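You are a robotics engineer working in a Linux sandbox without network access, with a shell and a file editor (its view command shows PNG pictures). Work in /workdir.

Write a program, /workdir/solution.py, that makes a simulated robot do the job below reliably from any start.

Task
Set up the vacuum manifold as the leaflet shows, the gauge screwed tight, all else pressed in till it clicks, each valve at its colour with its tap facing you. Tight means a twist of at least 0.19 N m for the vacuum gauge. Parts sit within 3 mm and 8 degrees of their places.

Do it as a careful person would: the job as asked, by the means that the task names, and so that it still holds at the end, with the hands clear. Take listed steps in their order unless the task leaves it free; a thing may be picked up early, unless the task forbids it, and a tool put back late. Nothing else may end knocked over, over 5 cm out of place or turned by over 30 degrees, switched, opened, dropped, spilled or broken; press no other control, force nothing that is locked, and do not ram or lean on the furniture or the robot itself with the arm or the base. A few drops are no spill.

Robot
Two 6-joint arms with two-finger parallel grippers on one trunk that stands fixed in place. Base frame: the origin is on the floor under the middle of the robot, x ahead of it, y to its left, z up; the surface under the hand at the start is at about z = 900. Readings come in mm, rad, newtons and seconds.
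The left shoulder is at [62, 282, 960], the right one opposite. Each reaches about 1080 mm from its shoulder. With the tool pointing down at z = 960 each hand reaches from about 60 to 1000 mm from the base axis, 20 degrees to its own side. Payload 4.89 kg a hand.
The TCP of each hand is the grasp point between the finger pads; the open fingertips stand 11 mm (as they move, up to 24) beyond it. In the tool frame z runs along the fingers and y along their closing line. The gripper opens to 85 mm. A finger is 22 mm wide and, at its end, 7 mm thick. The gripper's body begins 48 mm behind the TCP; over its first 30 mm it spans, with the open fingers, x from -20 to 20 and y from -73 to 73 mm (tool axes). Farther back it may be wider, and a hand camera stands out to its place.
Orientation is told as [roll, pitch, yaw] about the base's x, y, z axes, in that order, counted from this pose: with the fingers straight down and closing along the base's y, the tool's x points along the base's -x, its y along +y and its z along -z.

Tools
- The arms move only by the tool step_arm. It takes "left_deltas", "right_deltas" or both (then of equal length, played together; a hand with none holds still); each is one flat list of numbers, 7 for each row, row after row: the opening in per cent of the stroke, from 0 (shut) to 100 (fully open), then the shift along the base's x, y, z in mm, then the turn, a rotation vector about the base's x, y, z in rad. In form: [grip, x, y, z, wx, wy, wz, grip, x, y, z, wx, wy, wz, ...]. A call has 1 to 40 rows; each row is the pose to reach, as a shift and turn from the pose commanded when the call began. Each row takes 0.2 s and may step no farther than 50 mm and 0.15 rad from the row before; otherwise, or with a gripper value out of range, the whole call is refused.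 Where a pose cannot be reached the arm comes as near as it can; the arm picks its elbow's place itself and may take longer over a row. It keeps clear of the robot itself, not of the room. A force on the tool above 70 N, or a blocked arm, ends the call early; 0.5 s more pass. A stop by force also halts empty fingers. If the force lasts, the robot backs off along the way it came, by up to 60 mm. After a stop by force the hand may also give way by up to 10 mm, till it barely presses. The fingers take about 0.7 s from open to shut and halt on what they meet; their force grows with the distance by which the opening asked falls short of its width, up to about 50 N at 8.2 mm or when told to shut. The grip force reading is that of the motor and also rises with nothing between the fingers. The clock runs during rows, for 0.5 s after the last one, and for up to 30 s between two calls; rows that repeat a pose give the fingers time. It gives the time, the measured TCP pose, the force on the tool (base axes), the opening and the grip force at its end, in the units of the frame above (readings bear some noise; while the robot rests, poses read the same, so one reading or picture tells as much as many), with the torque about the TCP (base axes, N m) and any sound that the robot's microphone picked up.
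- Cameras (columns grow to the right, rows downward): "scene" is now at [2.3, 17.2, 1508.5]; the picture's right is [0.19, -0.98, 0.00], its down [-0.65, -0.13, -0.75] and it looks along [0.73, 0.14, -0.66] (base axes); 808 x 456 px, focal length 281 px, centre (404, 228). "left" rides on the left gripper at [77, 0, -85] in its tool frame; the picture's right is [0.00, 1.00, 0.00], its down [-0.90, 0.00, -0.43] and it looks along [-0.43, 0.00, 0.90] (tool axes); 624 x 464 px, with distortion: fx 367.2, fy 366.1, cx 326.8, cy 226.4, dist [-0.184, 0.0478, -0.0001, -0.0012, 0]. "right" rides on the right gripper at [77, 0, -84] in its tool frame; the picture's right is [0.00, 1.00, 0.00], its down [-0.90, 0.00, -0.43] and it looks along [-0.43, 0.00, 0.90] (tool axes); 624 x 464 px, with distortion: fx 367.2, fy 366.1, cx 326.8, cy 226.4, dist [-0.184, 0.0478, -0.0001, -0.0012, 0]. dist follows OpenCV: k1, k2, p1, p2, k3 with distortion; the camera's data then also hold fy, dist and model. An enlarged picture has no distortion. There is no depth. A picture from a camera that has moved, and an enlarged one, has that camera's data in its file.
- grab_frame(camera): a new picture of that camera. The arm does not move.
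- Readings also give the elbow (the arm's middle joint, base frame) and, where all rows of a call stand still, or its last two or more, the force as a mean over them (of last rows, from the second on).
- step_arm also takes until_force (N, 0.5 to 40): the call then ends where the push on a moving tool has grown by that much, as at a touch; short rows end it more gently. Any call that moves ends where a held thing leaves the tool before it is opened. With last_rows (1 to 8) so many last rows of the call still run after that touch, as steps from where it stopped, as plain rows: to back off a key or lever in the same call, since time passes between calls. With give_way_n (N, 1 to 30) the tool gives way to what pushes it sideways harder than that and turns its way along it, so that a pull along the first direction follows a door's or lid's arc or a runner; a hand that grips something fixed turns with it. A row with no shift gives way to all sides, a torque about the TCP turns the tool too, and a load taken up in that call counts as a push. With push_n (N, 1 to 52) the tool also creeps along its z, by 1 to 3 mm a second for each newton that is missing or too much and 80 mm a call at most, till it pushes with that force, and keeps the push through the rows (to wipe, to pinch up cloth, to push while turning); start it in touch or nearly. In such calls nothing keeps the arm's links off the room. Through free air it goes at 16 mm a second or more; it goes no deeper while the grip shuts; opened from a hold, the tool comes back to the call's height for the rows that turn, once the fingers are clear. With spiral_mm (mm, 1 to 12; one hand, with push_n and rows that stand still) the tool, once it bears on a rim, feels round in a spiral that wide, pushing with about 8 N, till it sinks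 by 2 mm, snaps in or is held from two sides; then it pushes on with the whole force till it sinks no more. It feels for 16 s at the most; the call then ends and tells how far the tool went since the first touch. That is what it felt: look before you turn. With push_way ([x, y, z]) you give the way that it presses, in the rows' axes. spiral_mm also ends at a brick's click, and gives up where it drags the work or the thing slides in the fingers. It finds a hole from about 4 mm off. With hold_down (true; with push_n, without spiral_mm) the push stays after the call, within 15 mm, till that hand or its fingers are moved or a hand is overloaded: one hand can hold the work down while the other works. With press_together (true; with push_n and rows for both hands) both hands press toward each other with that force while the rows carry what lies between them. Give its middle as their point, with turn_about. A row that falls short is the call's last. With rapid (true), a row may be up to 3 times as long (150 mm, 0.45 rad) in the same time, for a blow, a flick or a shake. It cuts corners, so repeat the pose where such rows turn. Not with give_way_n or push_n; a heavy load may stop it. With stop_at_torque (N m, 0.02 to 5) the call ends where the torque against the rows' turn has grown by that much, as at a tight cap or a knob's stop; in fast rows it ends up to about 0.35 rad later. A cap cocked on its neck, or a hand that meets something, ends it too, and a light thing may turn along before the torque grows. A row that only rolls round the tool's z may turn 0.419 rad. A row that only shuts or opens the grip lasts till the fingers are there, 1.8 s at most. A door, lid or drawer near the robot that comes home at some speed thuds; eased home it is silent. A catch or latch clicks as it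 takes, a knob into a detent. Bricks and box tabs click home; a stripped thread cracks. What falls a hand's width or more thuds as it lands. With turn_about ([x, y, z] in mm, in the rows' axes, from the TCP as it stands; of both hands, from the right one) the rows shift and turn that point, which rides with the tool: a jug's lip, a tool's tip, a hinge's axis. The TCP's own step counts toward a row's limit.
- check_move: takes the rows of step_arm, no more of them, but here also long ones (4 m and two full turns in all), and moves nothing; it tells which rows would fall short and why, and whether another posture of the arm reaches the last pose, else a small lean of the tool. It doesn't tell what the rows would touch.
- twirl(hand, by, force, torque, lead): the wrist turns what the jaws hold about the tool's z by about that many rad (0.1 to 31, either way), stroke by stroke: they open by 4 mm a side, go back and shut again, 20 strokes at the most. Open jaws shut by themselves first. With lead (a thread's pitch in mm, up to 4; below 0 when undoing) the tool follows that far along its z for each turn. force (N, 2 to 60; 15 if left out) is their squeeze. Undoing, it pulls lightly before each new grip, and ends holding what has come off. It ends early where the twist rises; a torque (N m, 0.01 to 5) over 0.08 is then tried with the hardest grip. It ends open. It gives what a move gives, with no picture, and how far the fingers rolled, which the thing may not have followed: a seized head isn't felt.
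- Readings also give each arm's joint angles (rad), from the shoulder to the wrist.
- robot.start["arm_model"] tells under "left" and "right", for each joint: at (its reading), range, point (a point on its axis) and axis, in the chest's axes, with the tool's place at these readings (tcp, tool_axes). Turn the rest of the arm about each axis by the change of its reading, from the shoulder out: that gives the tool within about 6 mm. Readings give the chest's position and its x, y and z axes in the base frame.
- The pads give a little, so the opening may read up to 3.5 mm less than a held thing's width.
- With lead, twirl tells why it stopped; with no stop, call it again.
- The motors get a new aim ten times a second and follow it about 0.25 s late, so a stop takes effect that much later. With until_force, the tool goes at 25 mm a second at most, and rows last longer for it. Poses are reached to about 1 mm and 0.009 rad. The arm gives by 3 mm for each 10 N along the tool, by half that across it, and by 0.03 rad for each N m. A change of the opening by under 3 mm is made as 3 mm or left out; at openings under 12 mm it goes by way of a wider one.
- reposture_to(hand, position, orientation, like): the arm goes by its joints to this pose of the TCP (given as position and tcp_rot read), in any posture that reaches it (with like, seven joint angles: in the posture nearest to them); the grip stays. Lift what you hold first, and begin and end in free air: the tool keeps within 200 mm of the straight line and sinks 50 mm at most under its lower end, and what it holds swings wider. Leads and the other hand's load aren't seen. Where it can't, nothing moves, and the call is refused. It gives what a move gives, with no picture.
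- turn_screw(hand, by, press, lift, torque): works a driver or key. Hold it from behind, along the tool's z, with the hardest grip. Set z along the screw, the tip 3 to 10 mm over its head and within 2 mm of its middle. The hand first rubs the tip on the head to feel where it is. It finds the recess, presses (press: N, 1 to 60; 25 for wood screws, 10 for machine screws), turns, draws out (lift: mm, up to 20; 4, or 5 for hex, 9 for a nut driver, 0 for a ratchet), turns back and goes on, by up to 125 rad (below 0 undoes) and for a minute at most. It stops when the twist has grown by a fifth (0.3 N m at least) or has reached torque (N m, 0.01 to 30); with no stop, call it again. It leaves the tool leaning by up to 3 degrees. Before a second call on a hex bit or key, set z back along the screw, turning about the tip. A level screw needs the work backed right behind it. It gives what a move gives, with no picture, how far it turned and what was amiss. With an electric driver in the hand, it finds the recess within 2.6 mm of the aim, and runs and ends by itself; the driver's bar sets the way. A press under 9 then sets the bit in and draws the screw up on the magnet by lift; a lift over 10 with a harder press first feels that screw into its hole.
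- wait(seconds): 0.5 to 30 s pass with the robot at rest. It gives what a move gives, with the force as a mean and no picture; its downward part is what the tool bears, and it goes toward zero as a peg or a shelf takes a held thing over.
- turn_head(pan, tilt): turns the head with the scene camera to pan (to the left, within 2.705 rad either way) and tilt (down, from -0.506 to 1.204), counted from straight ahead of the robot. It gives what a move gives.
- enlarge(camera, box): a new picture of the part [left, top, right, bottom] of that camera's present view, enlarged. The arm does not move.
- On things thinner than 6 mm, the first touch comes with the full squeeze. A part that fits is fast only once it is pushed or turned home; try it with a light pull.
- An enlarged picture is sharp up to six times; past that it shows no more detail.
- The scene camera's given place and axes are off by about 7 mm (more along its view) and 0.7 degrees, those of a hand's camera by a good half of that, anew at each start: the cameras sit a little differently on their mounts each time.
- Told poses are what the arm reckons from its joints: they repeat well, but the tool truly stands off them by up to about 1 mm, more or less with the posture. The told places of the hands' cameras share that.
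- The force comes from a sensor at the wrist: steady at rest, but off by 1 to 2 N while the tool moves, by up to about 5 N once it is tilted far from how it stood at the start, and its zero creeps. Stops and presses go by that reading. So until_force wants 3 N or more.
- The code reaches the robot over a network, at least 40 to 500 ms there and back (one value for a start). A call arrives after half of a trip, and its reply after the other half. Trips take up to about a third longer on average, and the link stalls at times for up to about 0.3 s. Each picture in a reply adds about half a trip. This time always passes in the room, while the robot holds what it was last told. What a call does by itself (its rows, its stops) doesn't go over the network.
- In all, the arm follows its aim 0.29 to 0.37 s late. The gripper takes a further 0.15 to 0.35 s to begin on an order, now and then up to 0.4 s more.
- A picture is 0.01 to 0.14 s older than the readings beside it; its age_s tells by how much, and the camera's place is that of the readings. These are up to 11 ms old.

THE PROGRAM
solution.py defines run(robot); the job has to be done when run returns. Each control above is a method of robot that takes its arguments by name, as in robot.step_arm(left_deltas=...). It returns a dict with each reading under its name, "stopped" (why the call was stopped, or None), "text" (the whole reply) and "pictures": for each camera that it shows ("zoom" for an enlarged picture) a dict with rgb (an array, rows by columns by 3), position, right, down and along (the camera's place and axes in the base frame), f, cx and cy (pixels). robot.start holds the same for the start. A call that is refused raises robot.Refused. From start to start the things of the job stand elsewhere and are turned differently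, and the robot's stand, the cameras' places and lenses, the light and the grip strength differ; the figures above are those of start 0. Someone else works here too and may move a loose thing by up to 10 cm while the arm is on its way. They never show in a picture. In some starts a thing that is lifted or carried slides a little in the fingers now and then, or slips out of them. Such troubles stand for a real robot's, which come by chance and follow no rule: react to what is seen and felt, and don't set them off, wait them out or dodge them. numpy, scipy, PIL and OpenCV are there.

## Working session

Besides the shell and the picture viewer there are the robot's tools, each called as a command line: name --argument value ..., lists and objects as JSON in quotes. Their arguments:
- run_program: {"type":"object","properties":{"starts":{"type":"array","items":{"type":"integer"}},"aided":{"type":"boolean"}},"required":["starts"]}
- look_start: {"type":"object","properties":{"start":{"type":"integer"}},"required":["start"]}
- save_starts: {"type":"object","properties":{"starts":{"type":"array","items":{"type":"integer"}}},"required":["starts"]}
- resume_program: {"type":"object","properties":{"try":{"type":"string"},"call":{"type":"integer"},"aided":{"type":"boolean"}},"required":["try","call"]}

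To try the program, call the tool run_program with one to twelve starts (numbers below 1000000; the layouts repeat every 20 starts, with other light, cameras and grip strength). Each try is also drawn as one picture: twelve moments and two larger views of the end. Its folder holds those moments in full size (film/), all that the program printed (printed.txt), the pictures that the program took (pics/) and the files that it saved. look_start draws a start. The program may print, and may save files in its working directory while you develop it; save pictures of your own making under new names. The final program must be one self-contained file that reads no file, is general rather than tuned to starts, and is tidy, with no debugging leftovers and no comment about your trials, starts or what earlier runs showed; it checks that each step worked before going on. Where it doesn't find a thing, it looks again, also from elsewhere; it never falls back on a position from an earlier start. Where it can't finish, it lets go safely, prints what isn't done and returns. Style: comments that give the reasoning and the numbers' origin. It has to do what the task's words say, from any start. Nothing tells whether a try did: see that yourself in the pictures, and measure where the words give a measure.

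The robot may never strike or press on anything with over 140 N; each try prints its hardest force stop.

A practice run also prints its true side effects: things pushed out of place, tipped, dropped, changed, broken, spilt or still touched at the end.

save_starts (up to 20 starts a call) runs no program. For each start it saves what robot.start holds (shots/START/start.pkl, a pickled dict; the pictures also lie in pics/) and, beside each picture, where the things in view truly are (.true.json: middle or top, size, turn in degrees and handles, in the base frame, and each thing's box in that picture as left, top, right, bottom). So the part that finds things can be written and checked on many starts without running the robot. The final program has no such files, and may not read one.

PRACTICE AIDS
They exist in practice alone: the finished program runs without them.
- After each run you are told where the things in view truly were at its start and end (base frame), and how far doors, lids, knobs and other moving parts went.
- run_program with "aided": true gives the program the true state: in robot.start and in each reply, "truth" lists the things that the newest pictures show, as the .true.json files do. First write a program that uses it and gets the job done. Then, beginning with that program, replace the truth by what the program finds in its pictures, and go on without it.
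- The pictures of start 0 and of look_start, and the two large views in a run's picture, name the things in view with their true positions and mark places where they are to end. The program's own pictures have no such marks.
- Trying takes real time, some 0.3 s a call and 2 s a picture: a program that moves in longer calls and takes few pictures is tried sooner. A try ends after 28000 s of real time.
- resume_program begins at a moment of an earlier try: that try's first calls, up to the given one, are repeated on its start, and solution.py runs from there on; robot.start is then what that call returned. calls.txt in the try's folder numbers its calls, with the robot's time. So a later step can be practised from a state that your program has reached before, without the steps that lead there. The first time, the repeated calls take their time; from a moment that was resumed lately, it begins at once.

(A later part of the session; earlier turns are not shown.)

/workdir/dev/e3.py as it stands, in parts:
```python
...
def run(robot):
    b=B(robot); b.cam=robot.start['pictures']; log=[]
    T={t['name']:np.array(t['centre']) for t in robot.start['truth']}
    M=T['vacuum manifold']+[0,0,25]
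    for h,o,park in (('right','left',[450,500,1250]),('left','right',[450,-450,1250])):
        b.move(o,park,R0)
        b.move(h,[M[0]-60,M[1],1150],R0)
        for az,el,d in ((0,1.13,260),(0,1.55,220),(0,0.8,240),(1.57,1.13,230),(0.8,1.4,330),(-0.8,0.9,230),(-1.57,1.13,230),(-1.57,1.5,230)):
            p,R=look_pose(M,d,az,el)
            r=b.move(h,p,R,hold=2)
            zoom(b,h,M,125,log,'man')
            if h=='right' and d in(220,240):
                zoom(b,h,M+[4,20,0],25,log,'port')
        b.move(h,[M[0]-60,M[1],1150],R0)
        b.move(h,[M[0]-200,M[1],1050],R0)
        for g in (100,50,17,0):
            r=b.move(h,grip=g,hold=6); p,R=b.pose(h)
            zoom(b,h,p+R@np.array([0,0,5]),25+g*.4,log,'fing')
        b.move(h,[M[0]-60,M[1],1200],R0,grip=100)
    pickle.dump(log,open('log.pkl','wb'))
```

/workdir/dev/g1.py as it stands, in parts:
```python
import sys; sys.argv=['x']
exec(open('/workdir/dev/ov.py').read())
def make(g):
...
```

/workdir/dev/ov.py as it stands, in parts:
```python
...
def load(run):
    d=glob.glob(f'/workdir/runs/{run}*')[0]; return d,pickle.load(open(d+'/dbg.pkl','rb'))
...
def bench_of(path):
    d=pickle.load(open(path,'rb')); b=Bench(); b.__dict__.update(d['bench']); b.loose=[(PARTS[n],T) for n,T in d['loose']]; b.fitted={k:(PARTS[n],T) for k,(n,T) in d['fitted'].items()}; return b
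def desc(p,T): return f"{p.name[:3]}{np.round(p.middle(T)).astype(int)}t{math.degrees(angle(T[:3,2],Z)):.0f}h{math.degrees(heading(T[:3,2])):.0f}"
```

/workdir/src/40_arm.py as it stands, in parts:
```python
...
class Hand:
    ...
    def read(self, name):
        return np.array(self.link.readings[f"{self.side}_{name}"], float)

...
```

```bash
cd /workdir; for s in 9 10 2 13; do echo == $s; grep -E "STEP|!!|INJECT|SHORT" runs/035_start$s/log.txt | cut -c1-200; done
```

```text
== 9
 49   46.6 STEP the stopper in port 3 0 ['col[ 673 -190  941]t0', 'col[ 743 -240  941]t0', 'col[ 743 -189  941]t0', 'col[ 673 -240  941]t1', 'gau[ 708 -298  949]t0', 'sto[590 288 911]t90', 'blu[688 26
 61   94.8    INJECT stopper carry left [ 484.3   -2.3 1015.5]
 61   94.8    !! the left arm was stopped: INJECTED
With the stopper in port 3: the left arm was stopped: INJECTED.
 61   94.8 STEP the stopper in port 3 1 ['col[ 673 -190  941]t0', 'col[ 743 -240  941]t0', 'col[ 743 -189  941]t0', 'col[ 673 -240  941]t1', 'gau[ 708 -298  949]t0', 'blu[688 260 911]t91', 'red[777 32
151  223.1 STEP the stopper in port 6 0 ['red[777 323 912]t91', 'yel[639 449 912]t91', 'col[ 673 -189  941]t0', 'col[ 743 -239  941]t1', 'col[ 742 -189  941]t0', 'col[ 673 -239  941]t0', 'gau[ 708 -29
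157  234.9    !! the stopper isn't where it was
157  234.9 STEP the stopper in port 6 1 ['red[777 323 912]t91', 'yel[639 449 912]t91', 'col[ 673 -189  941]t0', 'col[ 743 -239  941]t1', 'col[ 742 -189  941]t0', 'col[ 673 -239  941]t0', 'gau[ 708 -29
242  386.8   INJECT stopper carry left [ 633.5   12.1 1051.3]
242  386.8   !! the left arm was stopped: INJECTED
With the stopper in port 6: the left arm was stopped: INJECTED.
242  386.8 STEP the stopper in port 6 2 ['col[ 673 -189  941]t1', 'col[ 743 -239  941]t0', 'col[ 743 -189  941]t0', 'col[ 673 -239  941]t1', 'gau[ 708 -297  949]t0', 'gre[799 388 912]t91', 'yel[639 44
321  519.1 STEP the valve in port 1 0 ['yel[639 449 912]t91', 'col[ 673 -189  941]t1', 'col[ 743 -239  941]t0', 'col[ 743 -189  941]t0', 'col[ 673 -240  941]t0', 'gau[ 708 -298  949]t0', 'blu[686 256 
380  644.3 STEP the valve in port 2 0 ['yel[639 449 912]t91', 'col[ 673 -189  941]t1', 'col[ 743 -239  941]t0', 'col[ 743 -189  941]t0', 'col[ 673 -240  941]t0', 'gau[ 708 -298  949]t0', 'blu[686 256 
389  669.4   !! the left arm was stopped: stopped in row 7 (left hand): the held thing left the tool; the commanded pose is now the measured one
389  669.4 STEP the valve in port 2 1 ['col[ 673 -189  941]t1', 'col[ 743 -239  941]t0', 'col[ 743 -189  941]t0', 'col[ 673 -240  941]t0', 'gau[ 708 -298  949]t0', 'blu[686 256 912]t91']
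424  740.6    INJECT yellow valve carry left [ 477.5   -0.  1018.5]
424  740.6    !! the left arm was stopped: INJECTED
With the valve in port 2: the left arm was stopped: INJECTED.
424  740.6 STEP the valve in port 2 2 ['blu[686 256 912]t91', 'col[ 673 -189  940]t1', 'col[ 743 -189  941]t0', 'col[ 743 -239  941]t1', 'col[ 673 -240  940]t1', 'gau[ 708 -298  949]t0', 'gre[799 387 
490  845.8 STEP the valve in port 4 0 ['blu[686 256 912]t91', 'gre[799 387 912]t91', 'col[ 673 -189  940]t1', 'col[ 743 -239  941]t0', 'col[ 743 -189  941]t0', 'col[ 673 -239  941]t1', 'gau[ 708 -297 
502  872.5    INJECT green valve carry left [ 635.5  213.8 1063.4]
502  872.5    !! the left arm was stopped: INJECTED
With the valve in port 4: the left arm was stopped: INJECTED.
502  872.5 STEP the valve in port 4 1 ['blu[686 256 912]t91', 'col[ 673 -189  940]t1', 'col[ 743 -239  941]t0', 'col[ 743 -189  941]t0', 'col[ 673 -239  941]t1', 'gau[ 708 -297  949]t0']
582 1027.2 STEP the valve in port 5 0 ['col[ 673 -189  941]t1', 'col[ 743 -239  941]t0', 'col[ 743 -189  941]t0', 'col[ 673 -239  941]t0', 'gau[ 708 -298  949]t0', 'blu[688 260 912]t90']
594 1056.6    INJECT blue valve carry left [ 618.8  156.7 1063.2]
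594 1056.6    !! the left arm was stopped: INJECTED
With the valve in port 5: the left arm was stopped: INJECTED.
594 1056.6 STEP the valve in port 5 1 ['col[ 673 -189  941]t1', 'col[ 743 -239  941]t0', 'col[ 743 -189  941]t0', 'col[ 673 -239  941]t0', 'gau[ 708 -298  949]t0']
== 10
 53   42.6 STEP the stopper in port 3 0 ['col[ 723 -190  941]t0', 'col[ 793 -240  942]t0', 'col[ 793 -190  942]t0', 'col[ 723 -240  941]t0', 'gau[ 758 -299  949]t0', 'sto[629 367 912]t93', 'sto[717 26
 65   99.8    INJECT stopper carry left [ 564.4  110.8 1015.3]
 65   99.8    !! the left arm was stopped: INJECTED
With the stopper in port 3: the left arm was stopped: INJECTED.
 65   99.8 STEP the stopper in port 3 1 ['col[ 723 -190  941]t0', 'col[ 793 -240  942]t0', 'col[ 793 -190  942]t0', 'col[ 723 -240  941]t0', 'gau[ 758 -299  949]t0', 'sto[717 265 911]t90', 'yel[748 47
153  243.1 STEP the stopper in port 6 0 ['sto[717 265 911]t90', 'col[ 723 -189  941]t1', 'col[ 793 -190  941]t0', 'col[ 793 -240  941]t0', 'col[ 723 -240  941]t1', 'gau[ 758 -298  949]t0', 'blu[688 39
212  349.2 STEP the valve in port 1 0 ['col[ 723 -189  941]t1', 'col[ 793 -190  941]t0', 'col[ 793 -240  941]t0', 'col[ 723 -240  941]t1', 'gau[ 758 -298  949]t0', 'blu[688 395 918]t109', 'yel[748 471
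224  375.1    INJECT red valve carry left [ 743.6  233.9 1015.9]
224  375.1    !! the left arm was stopped: INJECTED
With the valve in port 1: the left arm was stopped: INJECTED.
224  375.1 STEP the valve in port 1 1 ['col[ 723 -189  941]t1', 'col[ 793 -190  941]t0', 'col[ 793 -240  941]t0', 'col[ 723 -240  941]t1', 'gau[ 758 -298  949]t0', 'blu[688 395 918]t109', 'yel[748 471
309  531.6 STEP the valve in port 2 0 ['yel[748 471 917]t106', 'col[ 723 -190  941]t1', 'col[ 793 -190  941]t0', 'col[ 793 -240  941]t0', 'col[ 723 -240  941]t1', 'gau[ 758 -298  949]t0', 'gre[844 465
367  651.0 STEP the valve in port 4 0 ['col[ 723 -190  941]t1', 'col[ 793 -190  941]t0', 'col[ 793 -240  941]t0', 'col[ 723 -240  941]t1', 'gau[ 758 -298  949]t0', 'gre[844 465 914]t97', 'blu[688 395 
379  679.9    INJECT green valve carry left [ 645.9  149.7 1062. ]
379  679.9    !! the left arm was stopped: INJECTED
With the valve in port 4: the left arm was stopped: INJECTED.
379  679.9 STEP the valve in port 4 1 ['col[ 723 -190  941]t1', 'col[ 793 -190  941]t0', 'col[ 793 -240  941]t0', 'col[ 723 -240  941]t1', 'gau[ 758 -298  949]t0', 'blu[688 395 918]t109']
462  839.5 STEP the valve in port 5 0 ['col[ 723 -189  941]t1', 'col[ 793 -189  942]t0', 'col[ 793 -240  942]t0', 'col[ 723 -240  941]t1', 'gau[ 758 -298  950]t0', 'blu[687 395 918]t109']
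== 2
 48   41.3 STEP the stopper in port 3 0 ['col[ 773 -140  942]t0', 'col[ 843 -190  942]t0', 'col[ 773 -190  942]t0', 'col[ 843 -140  942]t0', 'gau[ 808 -249  950]t0', 'sto[834  75 910]t90', 'sto[897 37
 60   94.6    INJECT stopper carry left [ 578.6    1.6 1013.6]
 60   94.6    !! the left arm was stopped: INJECTED
With the stopper in port 3: the left arm was stopped: INJECTED.
 60   94.6 STEP the stopper in port 3 1 ['col[ 773 -140  942]t0', 'col[ 843 -190  942]t0', 'col[ 773 -190  942]t0', 'col[ 843 -140  942]t0', 'gau[ 808 -249  950]t0', 'sto[897 373 910]t90', 'red[815 31
140  207.3 STEP the stopper in port 6 0 ['sto[897 373 910]t90', 'col[ 773 -140  941]t0', 'col[ 843 -191  942]t1', 'col[ 843 -140  942]t0', 'col[ 773 -190  941]t0', 'gau[ 808 -249  950]t0', 'red[816 31
152  236.1    INJECT stopper carry left [ 607.5   25.4 1061.3]
152  236.1    !! the left arm was stopped: INJECTED
With the stopper in port 6: the left arm was stopped: INJECTED.
152  236.1 STEP the stopper in port 6 1 ['col[ 773 -140  941]t0', 'col[ 843 -191  942]t1', 'col[ 843 -140  942]t0', 'col[ 773 -190  941]t0', 'gau[ 808 -249  950]t0', 'red[816 314 911]t91', 'yel[683 45
189  297.2    !! the fingers met something beside the stopper
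189  297.2 STEP the stopper in port 6 2 ['col[ 773 -140  942]t1', 'col[ 843 -191  942]t1', 'col[ 843 -140  942]t1', 'col[ 773 -191  942]t1', 'gau[ 808 -249  950]t0', 'blu[728 372 911]t92', 'red[815 31
224  357.4    !! the fingers met something beside the stopper
224  357.4 STEP the stopper in port 6 3 ['col[ 773 -140  941]t0', 'col[ 843 -190  942]t1', 'col[ 843 -140  942]t0', 'col[ 773 -190  941]t0', 'gau[ 808 -249  950]t0', 'blu[728 372 911]t92', 'red[816 31
262  434.3    !! the fingers met something beside the stopper
262  434.3 STEP the stopper in port 6 4 ['col[ 773 -140  941]t1', 'col[ 843 -190  942]t0', 'col[ 843 -140  942]t0', 'col[ 773 -190  941]t0', 'gau[ 808 -249  950]t0', 'blu[729 372 911]t92', 'red[816 31
349  591.3 STEP the valve in port 1 0 ['col[ 773 -140  941]t1', 'col[ 843 -190  942]t0', 'col[ 843 -140  942]t0', 'col[ 773 -190  942]t0', 'gau[ 808 -249  950]t0', 'blu[728 372 911]t92', 'red[816 314 
361  615.2    INJECT red valve carry left [ 594.1  -13.  1014.2]
361  615.2    !! the left arm was stopped: INJECTED
With the valve in port 1: the left arm was stopped: INJECTED.
361  615.2 STEP the valve in port 1 1 ['col[ 773 -140  941]t1', 'col[ 843 -190  942]t0', 'col[ 843 -140  942]t0', 'col[ 773 -190  942]t0', 'gau[ 808 -249  950]t0', 'blu[728 372 911]t92', 'yel[683 450 
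428  716.7 STEP the valve in port 2 0 ['blu[728 372 911]t92', 'yel[683 450 911]t91', 'gre[812 501 911]t91', 'col[ 773 -140  942]t1', 'col[ 843 -190  942]t1', 'col[ 843 -140  942]t0', 'col[ 773 -190  9
440  741.5    INJECT yellow valve carry left [ 641.7  246.2 1015.8]
440  741.5    !! the left arm was stopped: INJECTED
With the valve in port 2: the left arm was stopped: INJECTED.
440  741.5 STEP the valve in port 2 1 ['blu[728 372 911]t92', 'gre[812 501 911]t91', 'col[ 773 -140  942]t1', 'col[ 843 -190  942]t1', 'col[ 843 -140  942]t0', 'col[ 773 -190  942]t0', 'gau[ 808 -249 
520  886.4 STEP the valve in port 4 0 ['gre[812 501 911]t91', 'col[ 773 -140  942]t0', 'col[ 843 -191  942]t0', 'col[ 843 -140  942]t0', 'col[ 773 -191  942]t0', 'gau[ 808 -249  950]t0', 'blu[728 371 
579  993.3 STEP the valve in port 5 0 ['col[ 773 -140  942]t0', 'col[ 843 -191  942]t0', 'col[ 843 -140  942]t0', 'col[ 773 -191  942]t0', 'gau[ 808 -249  950]t0', 'blu[728 371 911]t92']
594 1023.8    !! there is no clear way for the left arm
594 1023.8 STEP the valve in port 5 1 ['col[ 773 -140  942]t0', 'col[ 843 -191  942]t0', 'col[ 843 -140  942]t0', 'col[ 773 -191  942]t0', 'gau[ 808 -249  950]t0']
598 1030.8   INJECT blue valve carry left [ 580.1  372.7 1095. ]
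598 1030.8   !! the left arm was stopped: INJECTED
With the valve in port 5: the left arm was stopped: INJECTED.
598 1030.8 STEP the valve in port 5 2 ['col[ 773 -140  942]t0', 'col[ 843 -191  942]t0', 'col[ 843 -140  942]t0', 'col[ 773 -191  942]t0', 'gau[ 808 -249  950]t0']
== 13
 47   55.9 STEP the stopper in port 3 0 ['col[ 822 -141  942]t0', 'col[ 892 -191  942]t0', 'col[ 892 -141  942]t0', 'col[ 822 -191  942]t0', 'gau[ 857 -249  950]t0', 'sto[737 433 911]t90', 'blu[823 40
 59  108.9    INJECT stopper carry left [ 632.3   -0.2 1015.4]
 59  108.9    !! the left arm was stopped: INJECTED
With the stopper in port 3: the left arm was stopped: INJECTED.
 59  108.9 STEP the stopper in port 3 1 ['col[ 822 -141  942]t0', 'col[ 892 -191  942]t0', 'col[ 892 -141  942]t0', 'col[ 822 -191  942]t0', 'gau[ 857 -249  950]t0', 'blu[823 409 931]t1', 'red[979 397
142  249.1 STEP the stopper in port 6 0 ['red[979 397 911]t92', 'gre[884 557 907]t91', 'col[ 823 -140  941]t1', 'col[ 893 -190  941]t1', 'col[ 893 -140  941]t0', 'col[ 823 -190  941]t0', 'gau[ 858 -24
199  372.1 STEP the valve in port 1 0 ['red[979 397 911]t92', 'gre[884 557 907]t91', 'col[ 823 -140  941]t1', 'col[ 893 -190  941]t1', 'col[ 893 -140  941]t0', 'col[ 823 -190  941]t0', 'gau[ 858 -249 
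211  404.6    INJECT red valve carry left [ 740.6  137.7 1063.6]
211  404.6    !! the left arm was stopped: INJECTED
With the valve in port 1: the left arm was stopped: INJECTED.
211  404.6 STEP the valve in port 1 1 ['gre[884 557 907]t91', 'col[ 823 -140  941]t1', 'col[ 893 -190  941]t1', 'col[ 893 -140  941]t0', 'col[ 823 -190  941]t0', 'gau[ 858 -249  950]t0', 'blu[822 409 
295  585.4 STEP the valve in port 2 0 ['gre[884 557 907]t91', 'blu[822 409 931]t0', 'yel[835 511 915]t70', 'col[ 823 -141  941]t1', 'col[ 893 -191  941]t1', 'col[ 893 -140  941]t0', 'col[ 823 -191  94
355  726.5 STEP the valve in port 4 0 ['blu[822 409 931]t0', 'col[ 823 -141  941]t1', 'col[ 893 -191  941]t1', 'col[ 893 -140  941]t0', 'col[ 823 -191  941]t1', 'gau[ 858 -249  950]t0', 'gre[885 556 9
366  764.5   INJECT green valve lift left [884.6 555.3 986.3]
366  764.5   !! the left arm was stopped: INJECTED
With the valve in port 4: the left arm was stopped: INJECTED.
366  764.5 STEP the valve in port 4 1 ['blu[822 409 931]t0', 'col[ 823 -141  941]t1', 'col[ 893 -191  941]t1', 'col[ 893 -140  941]t0', 'col[ 823 -191  941]t1', 'gau[ 858 -249  950]t0']
388  797.0   !! neither hand can get at the green valve
388  797.0 STEP the valve in port 4 2 ['blu[822 409 931]t0', 'col[ 823 -140  941]t0', 'col[ 893 -191  941]t0', 'col[ 893 -140  941]t0', 'col[ 823 -191  941]t0', 'gau[ 858 -249  950]t0', 'gre[893 537 9
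408  840.3   !! neither hand can get at the green valve
408  840.3 STEP the valve in port 4 3 ['blu[822 409 931]t0', 'gre[893 537 910]t98', 'col[ 823 -140  941]t0', 'col[ 893 -140  941]t0', 'col[ 893 -190  941]t0', 'col[ 823 -190  941]t0', 'gau[ 858 -248  
428  876.5   !! neither hand can get at the green valve
428  876.5 STEP the valve in port 4 4 ['blu[822 409 931]t0', 'gre[893 537 910]t98', 'col[ 823 -140  941]t1', 'col[ 893 -191  941]t0', 'col[ 893 -140  941]t0', 'col[ 823 -191  941]t0', 'gau[ 858 -249  
448  912.3   !! neither hand can get at the green valve
448  912.3 STEP the valve in port 4 5 ['blu[822 409 931]t0', 'gre[893 537 910]t98', 'col[ 823 -141  941]t1', 'col[ 893 -191  941]t0', 'col[ 892 -140  941]t1', 'col[ 823 -191  941]t1', 'gau[ 857 -249  
468  948.8   !! neither hand can get at the green valve
468  948.8 STEP the valve in port 4 6 ['blu[822 409 931]t0', 'gre[893 537 910]t98', 'col[ 823 -141  941]t0', 'col[ 893 -191  941]t0', 'col[ 893 -140  941]t0', 'col[ 823 -191  941]t0', 'gau[ 858 -249  
488  984.3   !! neither hand can get at the green valve
488  984.3 STEP the valve in port 4 7 ['blu[822 409 931]t0', 'gre[893 537 910]t98', 'col[ 823 -140  941]t1', 'col[ 893 -190  941]t0', 'col[ 893 -140  941]t0', 'col[ 823 -191  941]t1', 'gau[ 858 -249  
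508 1019.8   !! neither hand can get at the green valve
508 1019.8 STEP the valve in port 4 8 ['blu[822 409 931]t0', 'gre[893 537 910]t98', 'col[ 823 -140  941]t1', 'col[ 893 -190  941]t0', 'col[ 893 -140  941]t0', 'col[ 823 -191  941]t1', 'gau[ 858 -249  
528 1055.4   !! neither hand can get at the green valve
528 1055.4 !! Not done the valve in port 4
530 1066.2 STEP the valve in port 5 0 ['blu[822 409 931]t0', 'gre[893 537 910]t98', 'col[ 823 -140  941]t0', 'col[ 893 -191  942]t0', 'col[ 893 -140  942]t0', 'col[ 823 -191  941]t0', 'gau[ 858 -249  
```

```bash
cd /workdir && sed -n '/^366 /,/^410 /p' runs/035_start13/log.txt | cut -c1-260 | head -70; echo; sed -n '/^152 /,/^300 /p' runs/035_start2/log.txt | grep -vE "fit (refine|locate)" | cut -c1-220 | head -150; cat dev/ov.py
```

```text
366  764.5   INJECT green valve lift left [884.6 555.3 986.3]
366  764.5   !! the left arm was stopped: INJECTED
With the valve in port 4: the left arm was stopped: INJECTED.
366  764.5 STEP the valve in port 4 1 ['blu[822 409 931]t0', 'col[ 823 -141  941]t1', 'col[ 893 -191  941]t1', 'col[ 893 -140  941]t0', 'col[ 823 -191  941]t1', 'gau[ 858 -249  950]t0']
366  764.5 recover green valve 
367  766.4  find_manifold left
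371  771.3     fit locate manifold 0.63 [810.98 143.52 963.9 ] d [-0.16 -0.24  0.56] [0.1 0.  0.2]
374  776.2    fit check_manifold manifold 0.70 [810.66 143.46 963.94] d [-0.32 -0.05  0.04] [-0.1  0.2  0.1]
375  776.2    fit <genexpr> green valve 0.06 [810.56 123.77 962.15] d [-0.13  0.3  -1.78] [-0.  -0.2 -7.3]
375  776.2    fit <genexpr> green valve 0.06 [810.59 123.12 963.02] d [-0.09 -0.35 -0.91] [-0.1 -0.2 -1.7]
375  776.2  find_rack
381  786.4     fit locate rack 0.80 [ 857.51 -190.36  902.56] d [ 0.35 -0.   -0.97] [-0.   0.3  0. ]
381  786.4     fit fit_standing column 0.67 [ 822.8  -140.38  915.72] d [0.35 0.01 0.26] [-0.  -0.3  0. ]
381  786.4     fit fit_standing column 0.68 [ 892.86 -190.62  915.96] d [-0.63 -0.31  0.33] [-0.2 -0.3 -0. ]
381  786.4     fit fit_standing column 0.68 [ 892.7  -140.19  915.95] d [-0.75  0.12  0.35] [ 0.1 -0.3  0. ]
381  786.4     fit fit_standing column 0.60 [ 822.92 -190.67  915.67] d [ 0.43 -0.28  0.19] [-0.1 -0.4 -0. ]
381  786.4     fit fit_standing column 0.17 [ 865.27 -240.04  915.64] d [-0.28  0.32  0.04] [-0.1  0.  -0. ]
381  786.4     fit fit_standing column 0.21 [ 842.48 -246.87  915.55] d [-0.08 -0.5  -0.01] [ 0.   0.1 -0. ]
381  786.4     fit fit_standing column 0.13 [ 827.63 -233.23  915.57] d [ 0.1  -0.85  0.03] [ 0.  -0.1  0. ]
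381  786.4     fit fit_standing gauge 0.76 [ 857.71 -248.93  937.23] d [-0.81  0.42  0.63] [-0.2 -0.  -0. ]
381  786.4     fit fit_standing gauge 0.10 [ 811.92 -138.4   936.51] d [-0.47 -0.02  0.07] [-0.   0.2 -0. ]
381  786.4     fit fit_standing gauge 0.11 [ 811.92 -202.98  936.49] d [ 0.45 -0.6  -0.01] [-0.3  0.1 -0. ]
381  786.4     fit fit_standing gauge 0.07 [ 867.19 -204.26  936.6 ] d [0.71 0.08 0.04] [ 0.2 -0.   0. ]
381  786.4     fit fit_standing gauge 0.11 [ 812.   -174.14  936.5 ] d [0.56 0.24 0.03] [ 0.   0.1 -0. ]
381  786.4  find_holder
387  797.0     fit locate holder 0.86 [856.92 409.08 903.67] d [ 0.18 -0.1  -0.26] [0.1 0.4 0. ]
388  797.0     spot 0.55 gre[893 537 910]t98
388  797.0 fit_part green valve 
388  797.0  fetch green valve 
388  797.0   seek green valve
388  797.0     grasp right None 0.0s
388  797.0     grasp left None 2.2s
388  797.0     grasp right None 2.4s
388  797.0   !! neither hand can get at the green valve
With the valve in port 4: neither hand can get at the green valve.
388  797.0 STEP the valve in port 4 2 ['blu[822 409 931]t0', 'col[ 823 -140  941]t0', 'col[ 893 -191  941]t0', 'col[ 893 -140  941]t0', 'col[ 823 -191  941]t0', 'gau[ 858 -249  950]t0', 'gre[893 537 910]t98']
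388  797.0 recover green valve 
388  797.0  find_manifold left
392  814.4     fit locate manifold 0.63 [810.88 143.72 964.  ] d [-0.11 -0.18  0.78] [0.  0.  0.1]
395  819.4    fit check_manifold manifold 0.69 [810.98 143.54 964.17] d [ 0.1  -0.18  0.16] [-0.1  0.2  0. ]
396  819.4    fit <genexpr> green valve 0.06 [810.91 123.89 962.31] d [-0.11  0.35 -1.84] [-0.  -0.3 -7.7]
396  819.4    fit <genexpr> green valve 0.06 [810.93 123.2  963.16] d [-0.1  -0.34 -0.99] [-0.  -0.3 -3.3]
396  819.4  find_rack
402  829.6     fit locate rack 0.79 [ 857.72 -189.89  902.36] d [ 0.28  0.07 -1.01] [-0.   0.2 -0. ]
402  829.6     fit fit_standing column 0.67 [ 823.08 -139.92  915.62] d [-0.6  -0.02  0.31] [-0.  -0.4 -0. ]
402  829.6     fit fit_standing column 0.68 [ 893.02 -139.76  915.86] d [-0.66  0.13  0.37] [ 0.1 -0.3 -0. ]
402  829.6     fit fit_standing column 0.70 [ 893.03 -190.21  915.83] d [-0.67 -0.32  0.38] [-0.2 -0.3 -0. ]
402  829.6     fit fit_standing column 0.59 [ 823.12 -190.3   915.47] d [ 0.43 -0.39  0.21] [-0.2 -0.3 -0. ]
402  829.6     fit fit_standing column 0.20 [ 843.12 -246.05  915.27] d [ 0.42 -0.14  0.01] [ 0.  -0.1  0. ]
402  829.6     fit fit_standing column 0.18 [ 865.54 -239.72  915.36] d [-0.16  0.18  0.03] [-0.2  0.  -0. ]
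402  829.6     fit fit_standing gauge 0.76 [ 857.84 -248.52  937.04] d [-0.82  0.39  0.73] [-0.2 -0.  -0. ]
402  829.6     fit fit_standing gauge 0.11 [ 812.11 -140.28  936.41] d [ 0.49 -0.36  0.1 ] [0.  0.2 0. ]
402  829.6     fit fit_standing gauge 0.11 [ 812.24 -174.08  936.22] d [ 0.61 -0.16 -0.05] [-0.2  0.1 -0. ]
402  829.6     fit fit_standing gauge 0.11 [ 812.04 -202.73  936.26] d [ 0.39 -0.81  0.02] [-0.5  0.2 -0. ]
402  829.6     fit fit_standing gauge 0.08 [ 867.5  -204.52  936.24] d [-1.14  0.39 -0.15] [ 0.5 -0.   0. ]
402  829.6     fit fit_standing gauge 0.08 [ 841.22 -234.1   936.23] d [-0.43  0.82 -0.05] [-0.1  0.1 -0. ]
402  829.6  find_holder
408  840.3     fit locate holder 0.88 [857.48 409.04 903.86] d [ 0.33 -0.08 -0.54] [0.  0.4 0.1]
408  840.3 fit_part green valve 
408  840.3  fetch green valve 
408  840.3   seek green valve
408  840.3     grasp right None 0.0s
408  840.3     grasp left None 2.3s
408  840.3     grasp right None 2.6s
408  840.3   !! neither hand can get at the green valve
With the valve in port 4: neither hand can get at the green valve.
408  840.3 STEP the valve in port 4 3 ['blu[822 409 931]t0', 'gre[893 537 910]t98', 'col[ 823 -140  941]t0', 'col[ 893 -140  941]t0', 'col[ 893 -190  941]t0', 'col[ 823 -190  941]t0', 'gau[ 858 -248  950]t0']
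408  840.3 recover green valve 
408  840.3  find_manifold left
412  850.5     fit locate manifold 0.64 [811.1  143.93 964.  ] d [-0.21 -0.32  0.7 ] [0.1 0.  0.2]

152  236.1    INJECT stopper carry left [ 607.5   25.4 1061.3]
152  236.1    !! the left arm was stopped: INJECTED
With the stopper in port 6: the left arm was stopped: INJECTED.
152  236.1 STEP the stopper in port 6 1 ['col[ 773 -140  941]t0', 'col[ 843 -191  942]t1', 'col[ 843 -140  942]t0', 'col[ 773 -190  941]t0', 'gau[ 808 -249  950]t0', 'red[816 314 911]t91', 'yel[683 450 911]t91', 'gre[811
152  236.1 recover stopper 
153  237.6    shut left 0.0 45.4 [ 0.1  0.4 -0.1]
153  237.6  find_manifold left
160  244.1    fit check_manifold manifold 0.81 [761.21 145.33 963.46] d [-0.11 -0.54  0.7 ] [ 0.   0.  -0.1]
161  244.1    fit <genexpr> stopper 0.12 [761.04  45.63 962.29] d [-0.11  0.3  -0.97] [0. 0. 0.]
161  244.1    fit <genexpr> stopper 0.09 [761.12  45.3  969.09] d [-0.04 -0.03 -0.17] [-0.   0.1  0. ]
161  244.1  find_rack
167  251.8     fit fit_standing column 0.67 [ 773.28 -140.37  916.16] d [0.38 0.02 0.16] [-0.1 -0.4 -0. ]
167  251.8     fit fit_standing column 0.69 [ 843.23 -190.93  916.48] d [-0.6  -0.46  0.24] [-0.4 -0.3 -0. ]
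167  251.8     fit fit_standing column 0.69 [ 843.2  -140.52  916.53] d [-0.67 -0.05  0.31] [-0.2 -0.4 -0. ]
167  251.8     fit fit_standing column 0.58 [ 773.11 -190.69  916.26] d [ 0.28 -0.3   0.24] [-0.2 -0.3 -0. ]
167  251.8     fit fit_standing column 0.20 [ 805.74 -260.94  916.14] d [-0.04 -0.51 -0.01] [-0.1  0.3 -0. ]
167  251.8     fit fit_standing column 0.18 [ 814.65 -238.18  916.16] d [ 0.86 -0.75  0.02] [ 0.7 -0.2  0. ]
167  251.8     fit fit_standing gauge 0.76 [ 807.83 -248.97  937.81] d [-0.88  0.45  0.66] [-0.3 -0.  -0. ]
167  251.8     fit fit_standing gauge 0.12 [ 762.18 -139.91  937.02] d [-0.66 -0.52  0.02] [0.1 0.  0. ]
167  251.8     fit fit_standing gauge 0.09 [ 817.24 -204.9   937.14] d [-0.52 -0.46 -0.05] [0.4 0.1 0. ]
167  251.8     fit fit_standing gauge 0.10 [ 791.64 -235.05  937.02] d [-0.09  0.35 -0.07] [0.1 0.5 0. ]
167  251.8     fit fit_standing gauge 0.12 [ 761.83 -202.73  937.03] d [ 0.08 -0.35  0.01] [-0.1  0.1 -0. ]
167  251.8     fit fit_standing gauge 0.13 [ 761.83 -173.64  937.18] d [0.04 0.74 0.17] [0.2 0.1 0. ]
167  251.8  find_holder
174  259.6     spot 0.44 blu[728 372 912]t91
176  259.6     spot 0.47 sto[668 111 910]t90
178  259.6     spot 0.42 red[815 314 912]t91
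180  259.6     spot 0.47 gre[811 502 911]t91
180  259.6 fit_part stopper 
180  259.6  fetch stopper 
180  259.6   seek stopper
180  259.6     grasp right None 0.0s
180  259.6     grasp left c4.88 w13.8 lean15 yaw-77 [674.75 109.03 932.95] 1.3s
180  259.6     grasp right None 1.7s
180  259.6   take left stopper  
180  259.6      grasp left c4.88 w13.8 lean15 yaw-77 [674.75 109.03 932.95] 1.3s
184  286.4      grasp left c4.80 w13.8 lean15 yaw-77 [675.25 107.83 932.99] 1.2s
187  293.6      . step_arm left stopped in row 7 (left hand): touch; the commanded pose now lies on the row [] [676.3, 108.4, 938.7] [-0.4, -0.3, 0.5]
189  297.2    !! the fingers met something beside the stopper
With the stopper in port 6: the fingers met something beside the stopper.
189  297.2 STEP the stopper in port 6 2 ['col[ 773 -140  942]t1', 'col[ 843 -191  942]t1', 'col[ 843 -140  942]t1', 'col[ 773 -191  942]t1', 'gau[ 808 -249  950]t0', 'blu[728 372 911]t92', 'red[815 314 911]t91', 'yel[682
189  297.2 recover stopper 
189  297.2  find_manifold left
196  304.1    fit check_manifold manifold 0.81 [761.88 145.37 963.39] d [ 0.31 -0.47  0.61] [ 0.   0.  -0.1]
197  304.1    fit <genexpr> stopper 0.12 [761.97  45.62 962.19] d [-0.1   0.25 -0.98] [ 0.  -0.1 -0. ]
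197  304.1    fit <genexpr> stopper 0.12 [761.93  45.62 962.31] d [-0.14  0.25 -1.85] [ 0.1 -0.1 -0. ]
197  304.1  find_rack
203  311.7     fit fit_standing column 0.66 [ 773.11 -140.25  915.85] d [0.29 0.01 0.11] [-0.2 -0.3 -0. ]
203  311.7     fit fit_standing column 0.67 [ 843.08 -190.54  916.1 ] d [ 0.23 -0.32  0.28] [-0.4 -0.3 -0. ]
203  311.7     fit fit_standing column 0.69 [ 842.93 -140.15  916.14] d [0.11 0.07 0.29] [-0.1 -0.3 -0. ]
203  311.7     fit fit_standing column 0.59 [ 772.98 -190.44  915.94] d [ 0.14 -0.18  0.23] [-0.3 -0.2 -0. ]
203  311.7     fit fit_standing column 0.21 [ 793.14 -246.07  915.69] d [ 0.27  0.18 -0.01] [-0.  -0.1 -0. ]
203  311.7     fit fit_standing column 0.19 [ 811.33 -257.04  915.65] d [-0.55  0.2  -0.08] [ 0.1  0.3 -0. ]
203  311.7     fit fit_standing column 0.13 [ 824.77 -222.08  915.75] d [-0.09  0.14 -0.01] [-0. -0. -0.]
203  311.7     fit fit_standing gauge 0.75 [ 808.01 -248.65  937.22] d [-0.84  0.6   0.49] [-0.3 -0.  -0. ]
203  311.7     fit fit_standing gauge 0.10 [ 761.89 -138.07  936.85] d [-0.89  0.2   0.11] [-0.1  0.2 -0. ]
203  311.7     fit fit_standing gauge 0.09 [ 816.81 -204.08  937.  ] d [-0.01  0.17  0.25] [-0.5 -0.  -0. ]
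203  311.7     fit fit_standing gauge 0.13 [ 762.   -173.63  936.88] d [0.19 0.64 0.17] [-0.1  0.  -0. ]
203  311.7     fit fit_standing gauge 0.08 [ 763.6  -253.25  936.76] d [0.75 0.03 0.09] [0.1 0.1 0. ]
203  311.7     fit fit_standing gauge 0.11 [ 761.95 -203.36  936.72] d [0.13 0.91 0.03] [-0.3  0.2 -0. ]
203  311.7  find_holder
210  319.5     spot 0.44 blu[728 372 912]t91
213  319.5     spot 0.41 red[815 314 912]t91
215  319.5     spot 0.48 gre[811 501 911]t91
215  319.5 fit_part stopper 
215  319.5  fetch stopper 
215  319.5   seek stopper
215  319.5     grasp right None 0.0s
215  319.5     grasp left c6.58 w13.8 lean15 yaw-77 [675.25 107.83 932.99] 1.5s
215  319.5     grasp right None 1.8s
215  319.5   take left stopper  
215  319.5      grasp left c6.58 w13.8 lean15 yaw-77 [675.25 107.83 932.99] 1.6s
219  345.6      grasp left c6.28 w13.8 lean15 yaw-78 [675.26 107.71 933.12] 1.7s
222  353.6      . step_arm left stopped in row 8 (left hand): touch; the commanded pose now lies on the row [] [676.1, 108.3, 937.0] [-0.3, -0.4, 1.2]
224  357.4    !! the fingers met something beside the stopper
With the stopper in port 6: the fingers met something beside the stopper.
224  357.4 STEP the stopper in port 6 3 ['col[ 773 -140  941]t0', 'col[ 843 -190  942]t1', 'col[ 843 -140  942]t0', 'col[ 773 -190  941]t0', 'gau[ 808 -249  950]t0', 'blu[728 372 911]t92', 'red[816 314 911]t91', 'yel[683
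224  357.4 recover stopper 
224  357.4  find_manifold left
231  364.6    fit check_manifold manifold 0.81 [762.89 145.52 963.61] d [ 0.18 -0.14  0.82] [0. 0. 0.]
232  364.6    fit <genexpr> stopper 0.12 [763.21  45.84 962.55] d [-0.11  0.32 -0.94] [0. 0. 0.]
232  364.6    fit <genexpr> stopper 0.09 [763.32  45.47 969.16] d [-0.   -0.05  0.67] [-0.   0.1  0. ]
232  364.6  find_rack
238  372.3     fit fit_standing column 0.66 [ 773.04 -140.25  915.93] d [ 0.3  -0.04  0.21] [-0.2 -0.3 -0. ]
238  372.3     fit fit_standing column 0.69 [ 842.97 -190.46  916.25] d [ 0.22 -0.28  0.35] [-0.3 -0.3 -0. ]
238  372.3     fit fit_standing column 0.67 [ 843.   -140.23  916.13] d [-0.72 -0.04  0.27] [-0.2 -0.3 -0. ]
238  372.3     fit fit_standing column 0.59 [ 772.96 -190.44  915.97] d [ 0.21 -0.23  0.23] [-0.2 -0.2 -0. ]
238  372.3     fit fit_standing column 0.23 [ 792.62 -246.5   915.79] d [-0.15 -0.29 -0.02] [0.1 0.  0. ]
238  372.3     fit fit_standing column 0.19 [ 811.28 -257.03  915.76] d [-0.49  0.16 -0.09] [0.2 0.3 0. ]
238  372.3     fit fit_standing column 0.14 [ 824.77 -222.06  915.86] d [ 0.01  0.13 -0.02] [ 0.1 -0.   0. ]
238  372.3     fit fit_standing gauge 0.75 [ 807.93 -248.65  937.39] d [-0.8   0.54  0.54] [-0.2 -0.1 -0. ]
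238  372.3     fit fit_standing gauge 0.11 [ 761.77 -138.01  936.74] d [-0.92 -0.81  0.03] [-0.   0.2 -0. ]
238  372.3     fit fit_standing gauge 0.09 [ 816.9  -203.9   936.92] d [0.19 0.29 0.09] [0.1 0.  0. ]
238  372.3     fit fit_standing gauge 0.13 [ 761.9  -173.71  936.74] d [0.2  0.49 0.01] [ 0. -0.  0.]
238  372.3     fit fit_standing gauge 0.11 [ 761.74 -203.55  936.74] d [ 0.03  0.66 -0.01] [-0.6  0.3 -0. ]
238  372.3     fit fit_standing gauge 0.09 [ 764.02 -254.16  936.68] d [ 0.29  0.04 -0.09] [-0.   0.5 -0. ]
238  372.3  find_holder
245  380.4     spot 0.45 blu[728 372 912]t91
248  380.4     spot 0.39 red[813 316 917]t93
250  380.4     spot 0.47 gre[812 501 911]t91
251  380.4     spot 0.47 gre[811 501 912]t91
251  380.4 fit_part stopper 
251  380.4  fetch stopper 
251  380.4   seek stopper
251  380.4     grasp right None 0.0s
251  380.4     grasp left c8.70 w13.8 lean15 yaw-78 [675.26 107.71 933.12] 2.0s
251  380.4     grasp right c6.63 w13.8 lean21 yaw-82 [675.37 108.43 934.1 ] 2.1s
251  380.4   take right stopper  
251  380.4      grasp right c6.63 w13.8 lean21 yaw-82 [675.37 108.43 934.1 ] 2.0s
257  422.8      grasp right c6.48 w13.8 lean21 yaw-81 [675.39 108.59 934.1 ] 2.0s
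260  430.8      . step_arm right stopped in row 5 (right hand): touch; the commanded pose now lies on the ro [] [677.5, 107.0, 942.2] [0.0, 0.1, 0.3]
262  434.3    !! the fingers met something beside the stopper
With the stopper in port 6: the fingers met something beside the stopper.
262  434.3 STEP the stopper in port 6 4 ['col[ 773 -140  941]t1', 'col[ 843 -190  942]t0', 'col[ 843 -140  942]t0', 'col[ 773 -190  941]t0', 'gau[ 808 -249  950]t0', 'blu[729 372 911]t92', 'red[816 314 911]t91', 'yel[683
262  434.3 recover stopper 
262  434.3  find_manifold left
271  445.7    fit check_manifold manifold 0.81 [763.66 145.56 963.57] d [-0.   -0.1   1.03] [0. 0. 0.]
272  445.7    fit <genexpr> stopper 0.11 [764.3   45.87 962.43] d [-0.11  0.31 -0.96] [ 0.  -0.1 -0. ]
272  445.7    fit <genexpr> stopper 0.09 [764.39  45.53 969.02] d [-0.02 -0.04 -0.37] [-0.   0.1  0. ]
272  445.7  find_rack
278  453.4     fit fit_standing column 0.67 [ 773.26 -140.47  915.95] d [ 0.38 -0.01  0.11] [-0.3 -0.4 -0. ]
278  453.4     fit fit_standing column 0.70 [ 842.94 -190.55  916.31] d [ 0.05 -0.11  0.39] [-0.2 -0.2 -0. ]
278  453.4     fit fit_standing column 0.71 [ 842.83 -140.28  916.32] d [-0.04  0.16  0.36] [-0.  -0.2 -0. ]
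278  453.4     fit fit_standing column 0.60 [ 773.06 -190.62  916.05] d [ 0.17 -0.16  0.23] [-0.3 -0.3 -0. ]
278  453.4     fit fit_standing column 0.24 [ 792.32 -247.53  915.71] d [-0.59 -0.07 -0.07] [0.1 0.2 0. ]
278  453.4     fit <genexpr> column 0.25 [ 790.82 -244.71  915.84] d [-0.54 -1.05 -0.02] [-0.4  0.6  0.5]
278  453.4     fit <genexpr> column 0.26 [ 789.77 -244.82  915.88] d [ 0.29 -0.08  0.02] [ 0.3 -0.2 -0.3]
278  453.4     fit <genexpr> column 0.23 [ 788.9  -246.19  915.88] d [0.51 0.44 0.02] [ 0.3 -0.4 -0.3]
278  453.4     fit <genexpr> column 0.24 [ 788.23 -248.92  915.85] d [-0.16 -0.13 -0.01] [-0.   0.1  0. ]
278  453.4     fit <genexpr> column 0.23 [ 789.45 -250.28  915.85] d [-0.03  0.4  -0.01] [ 0.1  0.  -0.1]
278  453.4     fit <genexpr> column 0.23 [ 791.45 -251.52  915.86] d [0.09 0.24 0.  ] [ 0.1  0.  -0. ]
278  453.4     fit <genexpr> column 0.21 [ 793.48 -252.    915.89] d [-0.05 -0.24  0.03] [-0.2  0.2 -0.2]
278  453.4     fit <genexpr> column 0.20 [ 795.53 -250.47  915.81] d [ 0.12  0.21 -0.05] [0.2 0.1 0.1]
278  453.4     fit <genexpr> column 0.21 [ 796.05 -249.07  915.81] d [-0.45 -0.28 -0.05] [-0.1  0.3 -0.1]
278  453.4     fit <genexpr> column 0.21 [ 796.21 -247.77  915.89] d [-0.29 -1.14  0.03] [-0.4  0.4 -0.2]
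278  453.4     fit <genexpr> column 0.24 [ 795.73 -244.07  915.84] d [ 0.32  0.67 -0.02] [-0.1  0.2  0.1]
278  453.4     fit <genexpr> column 0.22 [ 793.21 -244.2   915.83] d [-0.32 -0.55 -0.03] [-0.2  0.3  0.2]
278  453.4     fit <genexpr> column 0.26 [ 791.17 -239.81  916.31] d [ 0.89 -0.18  0.01] [ 0.3 -0.5 -0.9]
278  453.4     fit <genexpr> column 0.25 [ 786.87 -242.46  916.43] d [ 0.35 -0.67  0.13] [-0.1 -0.4 -0.4]
278  453.4     fit <genexpr> column 0.22 [ 783.91 -245.79  916.32] d [-0.45 -0.25  0.02] [-0.   0.1  0.1]
278  453.4     fit <genexpr> column 0.21 [ 784.43 -249.84  916.37] d [0.07 0.04 0.07] [ 0.1 -0.4  0. ]
278  453.4     fit <genexpr> column 0.21 [ 786.45 -253.47  916.3 ] d [-0.07  0.16 -0.  ] [-0.1 -0.   0.2]
278  453.4     fit <genexpr> column 0.22 [ 790.54 -255.49  916.29] d [ 0.26  0.31 -0.01] [-0.1 -0.1  0.1]
278  453.4     fit <genexpr> column 0.19 [ 794.68 -256.14  916.29] d [ 0.06 -0.34 -0.01] [-0.4  0.2 -0.5]
278  453.4     fit <genexpr> column 0.19 [ 799.1  -253.13  916.28] d [ 0.74  0.5  -0.02] [ 0.3 -0.   0.3]
278  453.4     fit <genexpr> column 0.19 [ 800.24 -250.85  916.33] d [-0.3  -0.97  0.03] [-0.2  0.4 -0.5]
278  453.4     fit <genexpr> column 0.19 [ 801.06 -245.14  916.32] d [0.53 0.4  0.02] [0.  0.1 0.1]
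278  453.4     fit <genexpr> column 0.22 [ 798.58 -241.31  916.26] d [ 0.22  0.48 -0.04] [-0.1  0.2  0.1]
278  453.4     fit <genexpr> column 0.23 [ 793.88 -240.4   916.21] d [-0.72 -0.78 -0.08] [-0.3  0.7  0.9]
278  453.4     fit fit_standing column 0.18 [ 815.51 -240.02  915.86] d [-0.39  0.43  0.03] [-0.3  0.  -0. ]
# python3 dev/ov.py RUN n1 n2 ... [raw]: pictures of a run with the fits drawn in -> v/a.png
exec(open('/workdir/dev/lib.py').read())
SH={p.name:p.shapes for p in [*VALVES.values(),STOPPER,COLUMN,GAUGE]}; SH.update(manifold=MANIFOLD,tray=TRAY,holder=HOLDER,rack=RACK,leaflet=LEAFLET)
def load(run):
    d=glob.glob(f'/workdir/runs/{run}*')[0]; return d,pickle.load(open(d+'/dbg.pkl','rb'))
def view_of(d,D,n):
    k=[e['n'] for e in D['views']].index(n); e=D['views'][k]; v=View(loadpic(sorted(glob.glob(f'{d}/pics/*_zoom.png'),key=lambda s:int(s.split('/')[-1].split('_')[0]))[k-len(D['views'])]),e['camera'],e['white']); v.tool=e['tool']; v.screens=[(e['tool'],fingers(e['width']))]; v.e=e; return v
def sheet(ims,cols=3,w=560):
    ims=[cv2.resize(i,(w,int(w*.735)),interpolation=cv2.INTER_AREA) for i in ims]; cols=min(cols,len(ims))
    while len(ims)%cols: ims.append(ims[0]*0)
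    cv2.imwrite('/workdir/v/a.png',np.vstack([np.hstack(ims[i:i+cols]) for i in range(0,len(ims),cols)]))
if __name__=='__main__' and len(sys.argv)>1:
    ims=[]; raw='raw' in sys.argv
    for a in sys.argv[1:]:
        if a=='raw': continue
        if not a.isdigit() or len(a)==3 and a[0]=='0': d,D=load(a); continue
        n=int(a); v=view_of(d,D,n); best={}
        for f in D['fits']:
            if f['n']==n and f['name'] and f['score']>best.get(f['name'],{'score':0})['score']: best[f['name']]=f
        ims.append(label(draw(v,[] if raw else [(SH[k],inv(f['camera'])@f['T']) for k,f in best.items()],gap=1.0 if v.f>600 else 3),f"{n} "+' '.join(f"{k[:3]}{f['score']:.2f}" for k,f in best.items())))
    sheet(ims,3 if len(ims)!=4 else 2,560 if len(ims)>4 else 640)
PARTS={p.name:p for p in [*VALVES.values(),STOPPER,COLUMN,GAUGE]}
def bench_of(path):
    d=pickle.load(open(path,'rb')); b=Bench(); b.__dict__.update(d['bench']); b.loose=[(PARTS[n],T) for n,T in d['loose']]; b.fitted={k:(PARTS[n],T) for k,(n,T) in d['fitted'].items()}; return b
def desc(p,T): return f"{p.name[:3]}{np.round(p.middle(T)).astype(int)}t{math.degrees(angle(T[:3,2],Z)):.0f}h{math.degrees(heading(T[:3,2])):.0f}"
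```

```bash
cd /workdir && python3 dev/ov.py 035_start2 176 184 257 035_start13 388 raw && python3 - <<'EOF'
exec(open('/workdir/dev/ov.py').read().replace("__name__=='__main__'","False"))
d,D=load('035_start2')
for e in D['views']:
    if e['n'] in (176,184,219,257): print(e['n'],[(x['name'],x.get('centre'),x.get('tilt'),x.get('turn')) for x in e['truth'] if 'stopper' in x['name'] or 'vacuum man' in x['name']])
d,D=load('035_start13')
for e in D['views']:
    if e['n'] in (388,): print(e['n'],[x for x in e['truth'] if 'green' in x['name']])
b=bench_of(d+'/s388.pkl'); print(b.tray[:3,3],b.holder[:3,3],[ (desc(p,T),T[:3,0]) for p,T in b.loose if 'green' in p.name], b.leaflet[:3,3])
EOF
```

```text
176 [('luer stopper', [669.0, 110.0, 911.0], 90, None), ('luer stopper', [761.0, 165.0, 969.0], 0, None), ('vacuum manifold', [757.0, 108.0, 934.0], 0, None)]
184 [('luer stopper', [669.0, 110.0, 911.0], 90, None), ('luer stopper', [761.0, 165.0, 969.0], 0, None), ('vacuum manifold', [757.0, 108.0, 934.0], 0, None)]
219 [('luer stopper', [669.0, 110.0, 911.0], 90, None), ('luer stopper', [762.0, 165.0, 969.0], 0, None), ('vacuum manifold', [758.0, 108.0, 934.0], 0, None)]
257 [('luer stopper', [669.0, 110.0, 911.0], 90, None), ('luer stopper', [763.0, 165.0, 969.0], 0, None), ('vacuum manifold', [759.0, 108.0, 934.0], 0, None)]
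388 [{'name': 'green luer valve', 'centre': [895.0, 536.0, 913.0], 'size': [22.0, 27.0, 41.0], 'yaw': -92.0, 'tilt': 98, 'foot_top_z': [893.0, 933.0]}]
[857.37 109.91 904.06] [856.92 409.08 903.67] [('gre[893 537 910]t98h4', array([ 0.15, -0.63,  0.76]))] [765.68 577.96 897.81]
```

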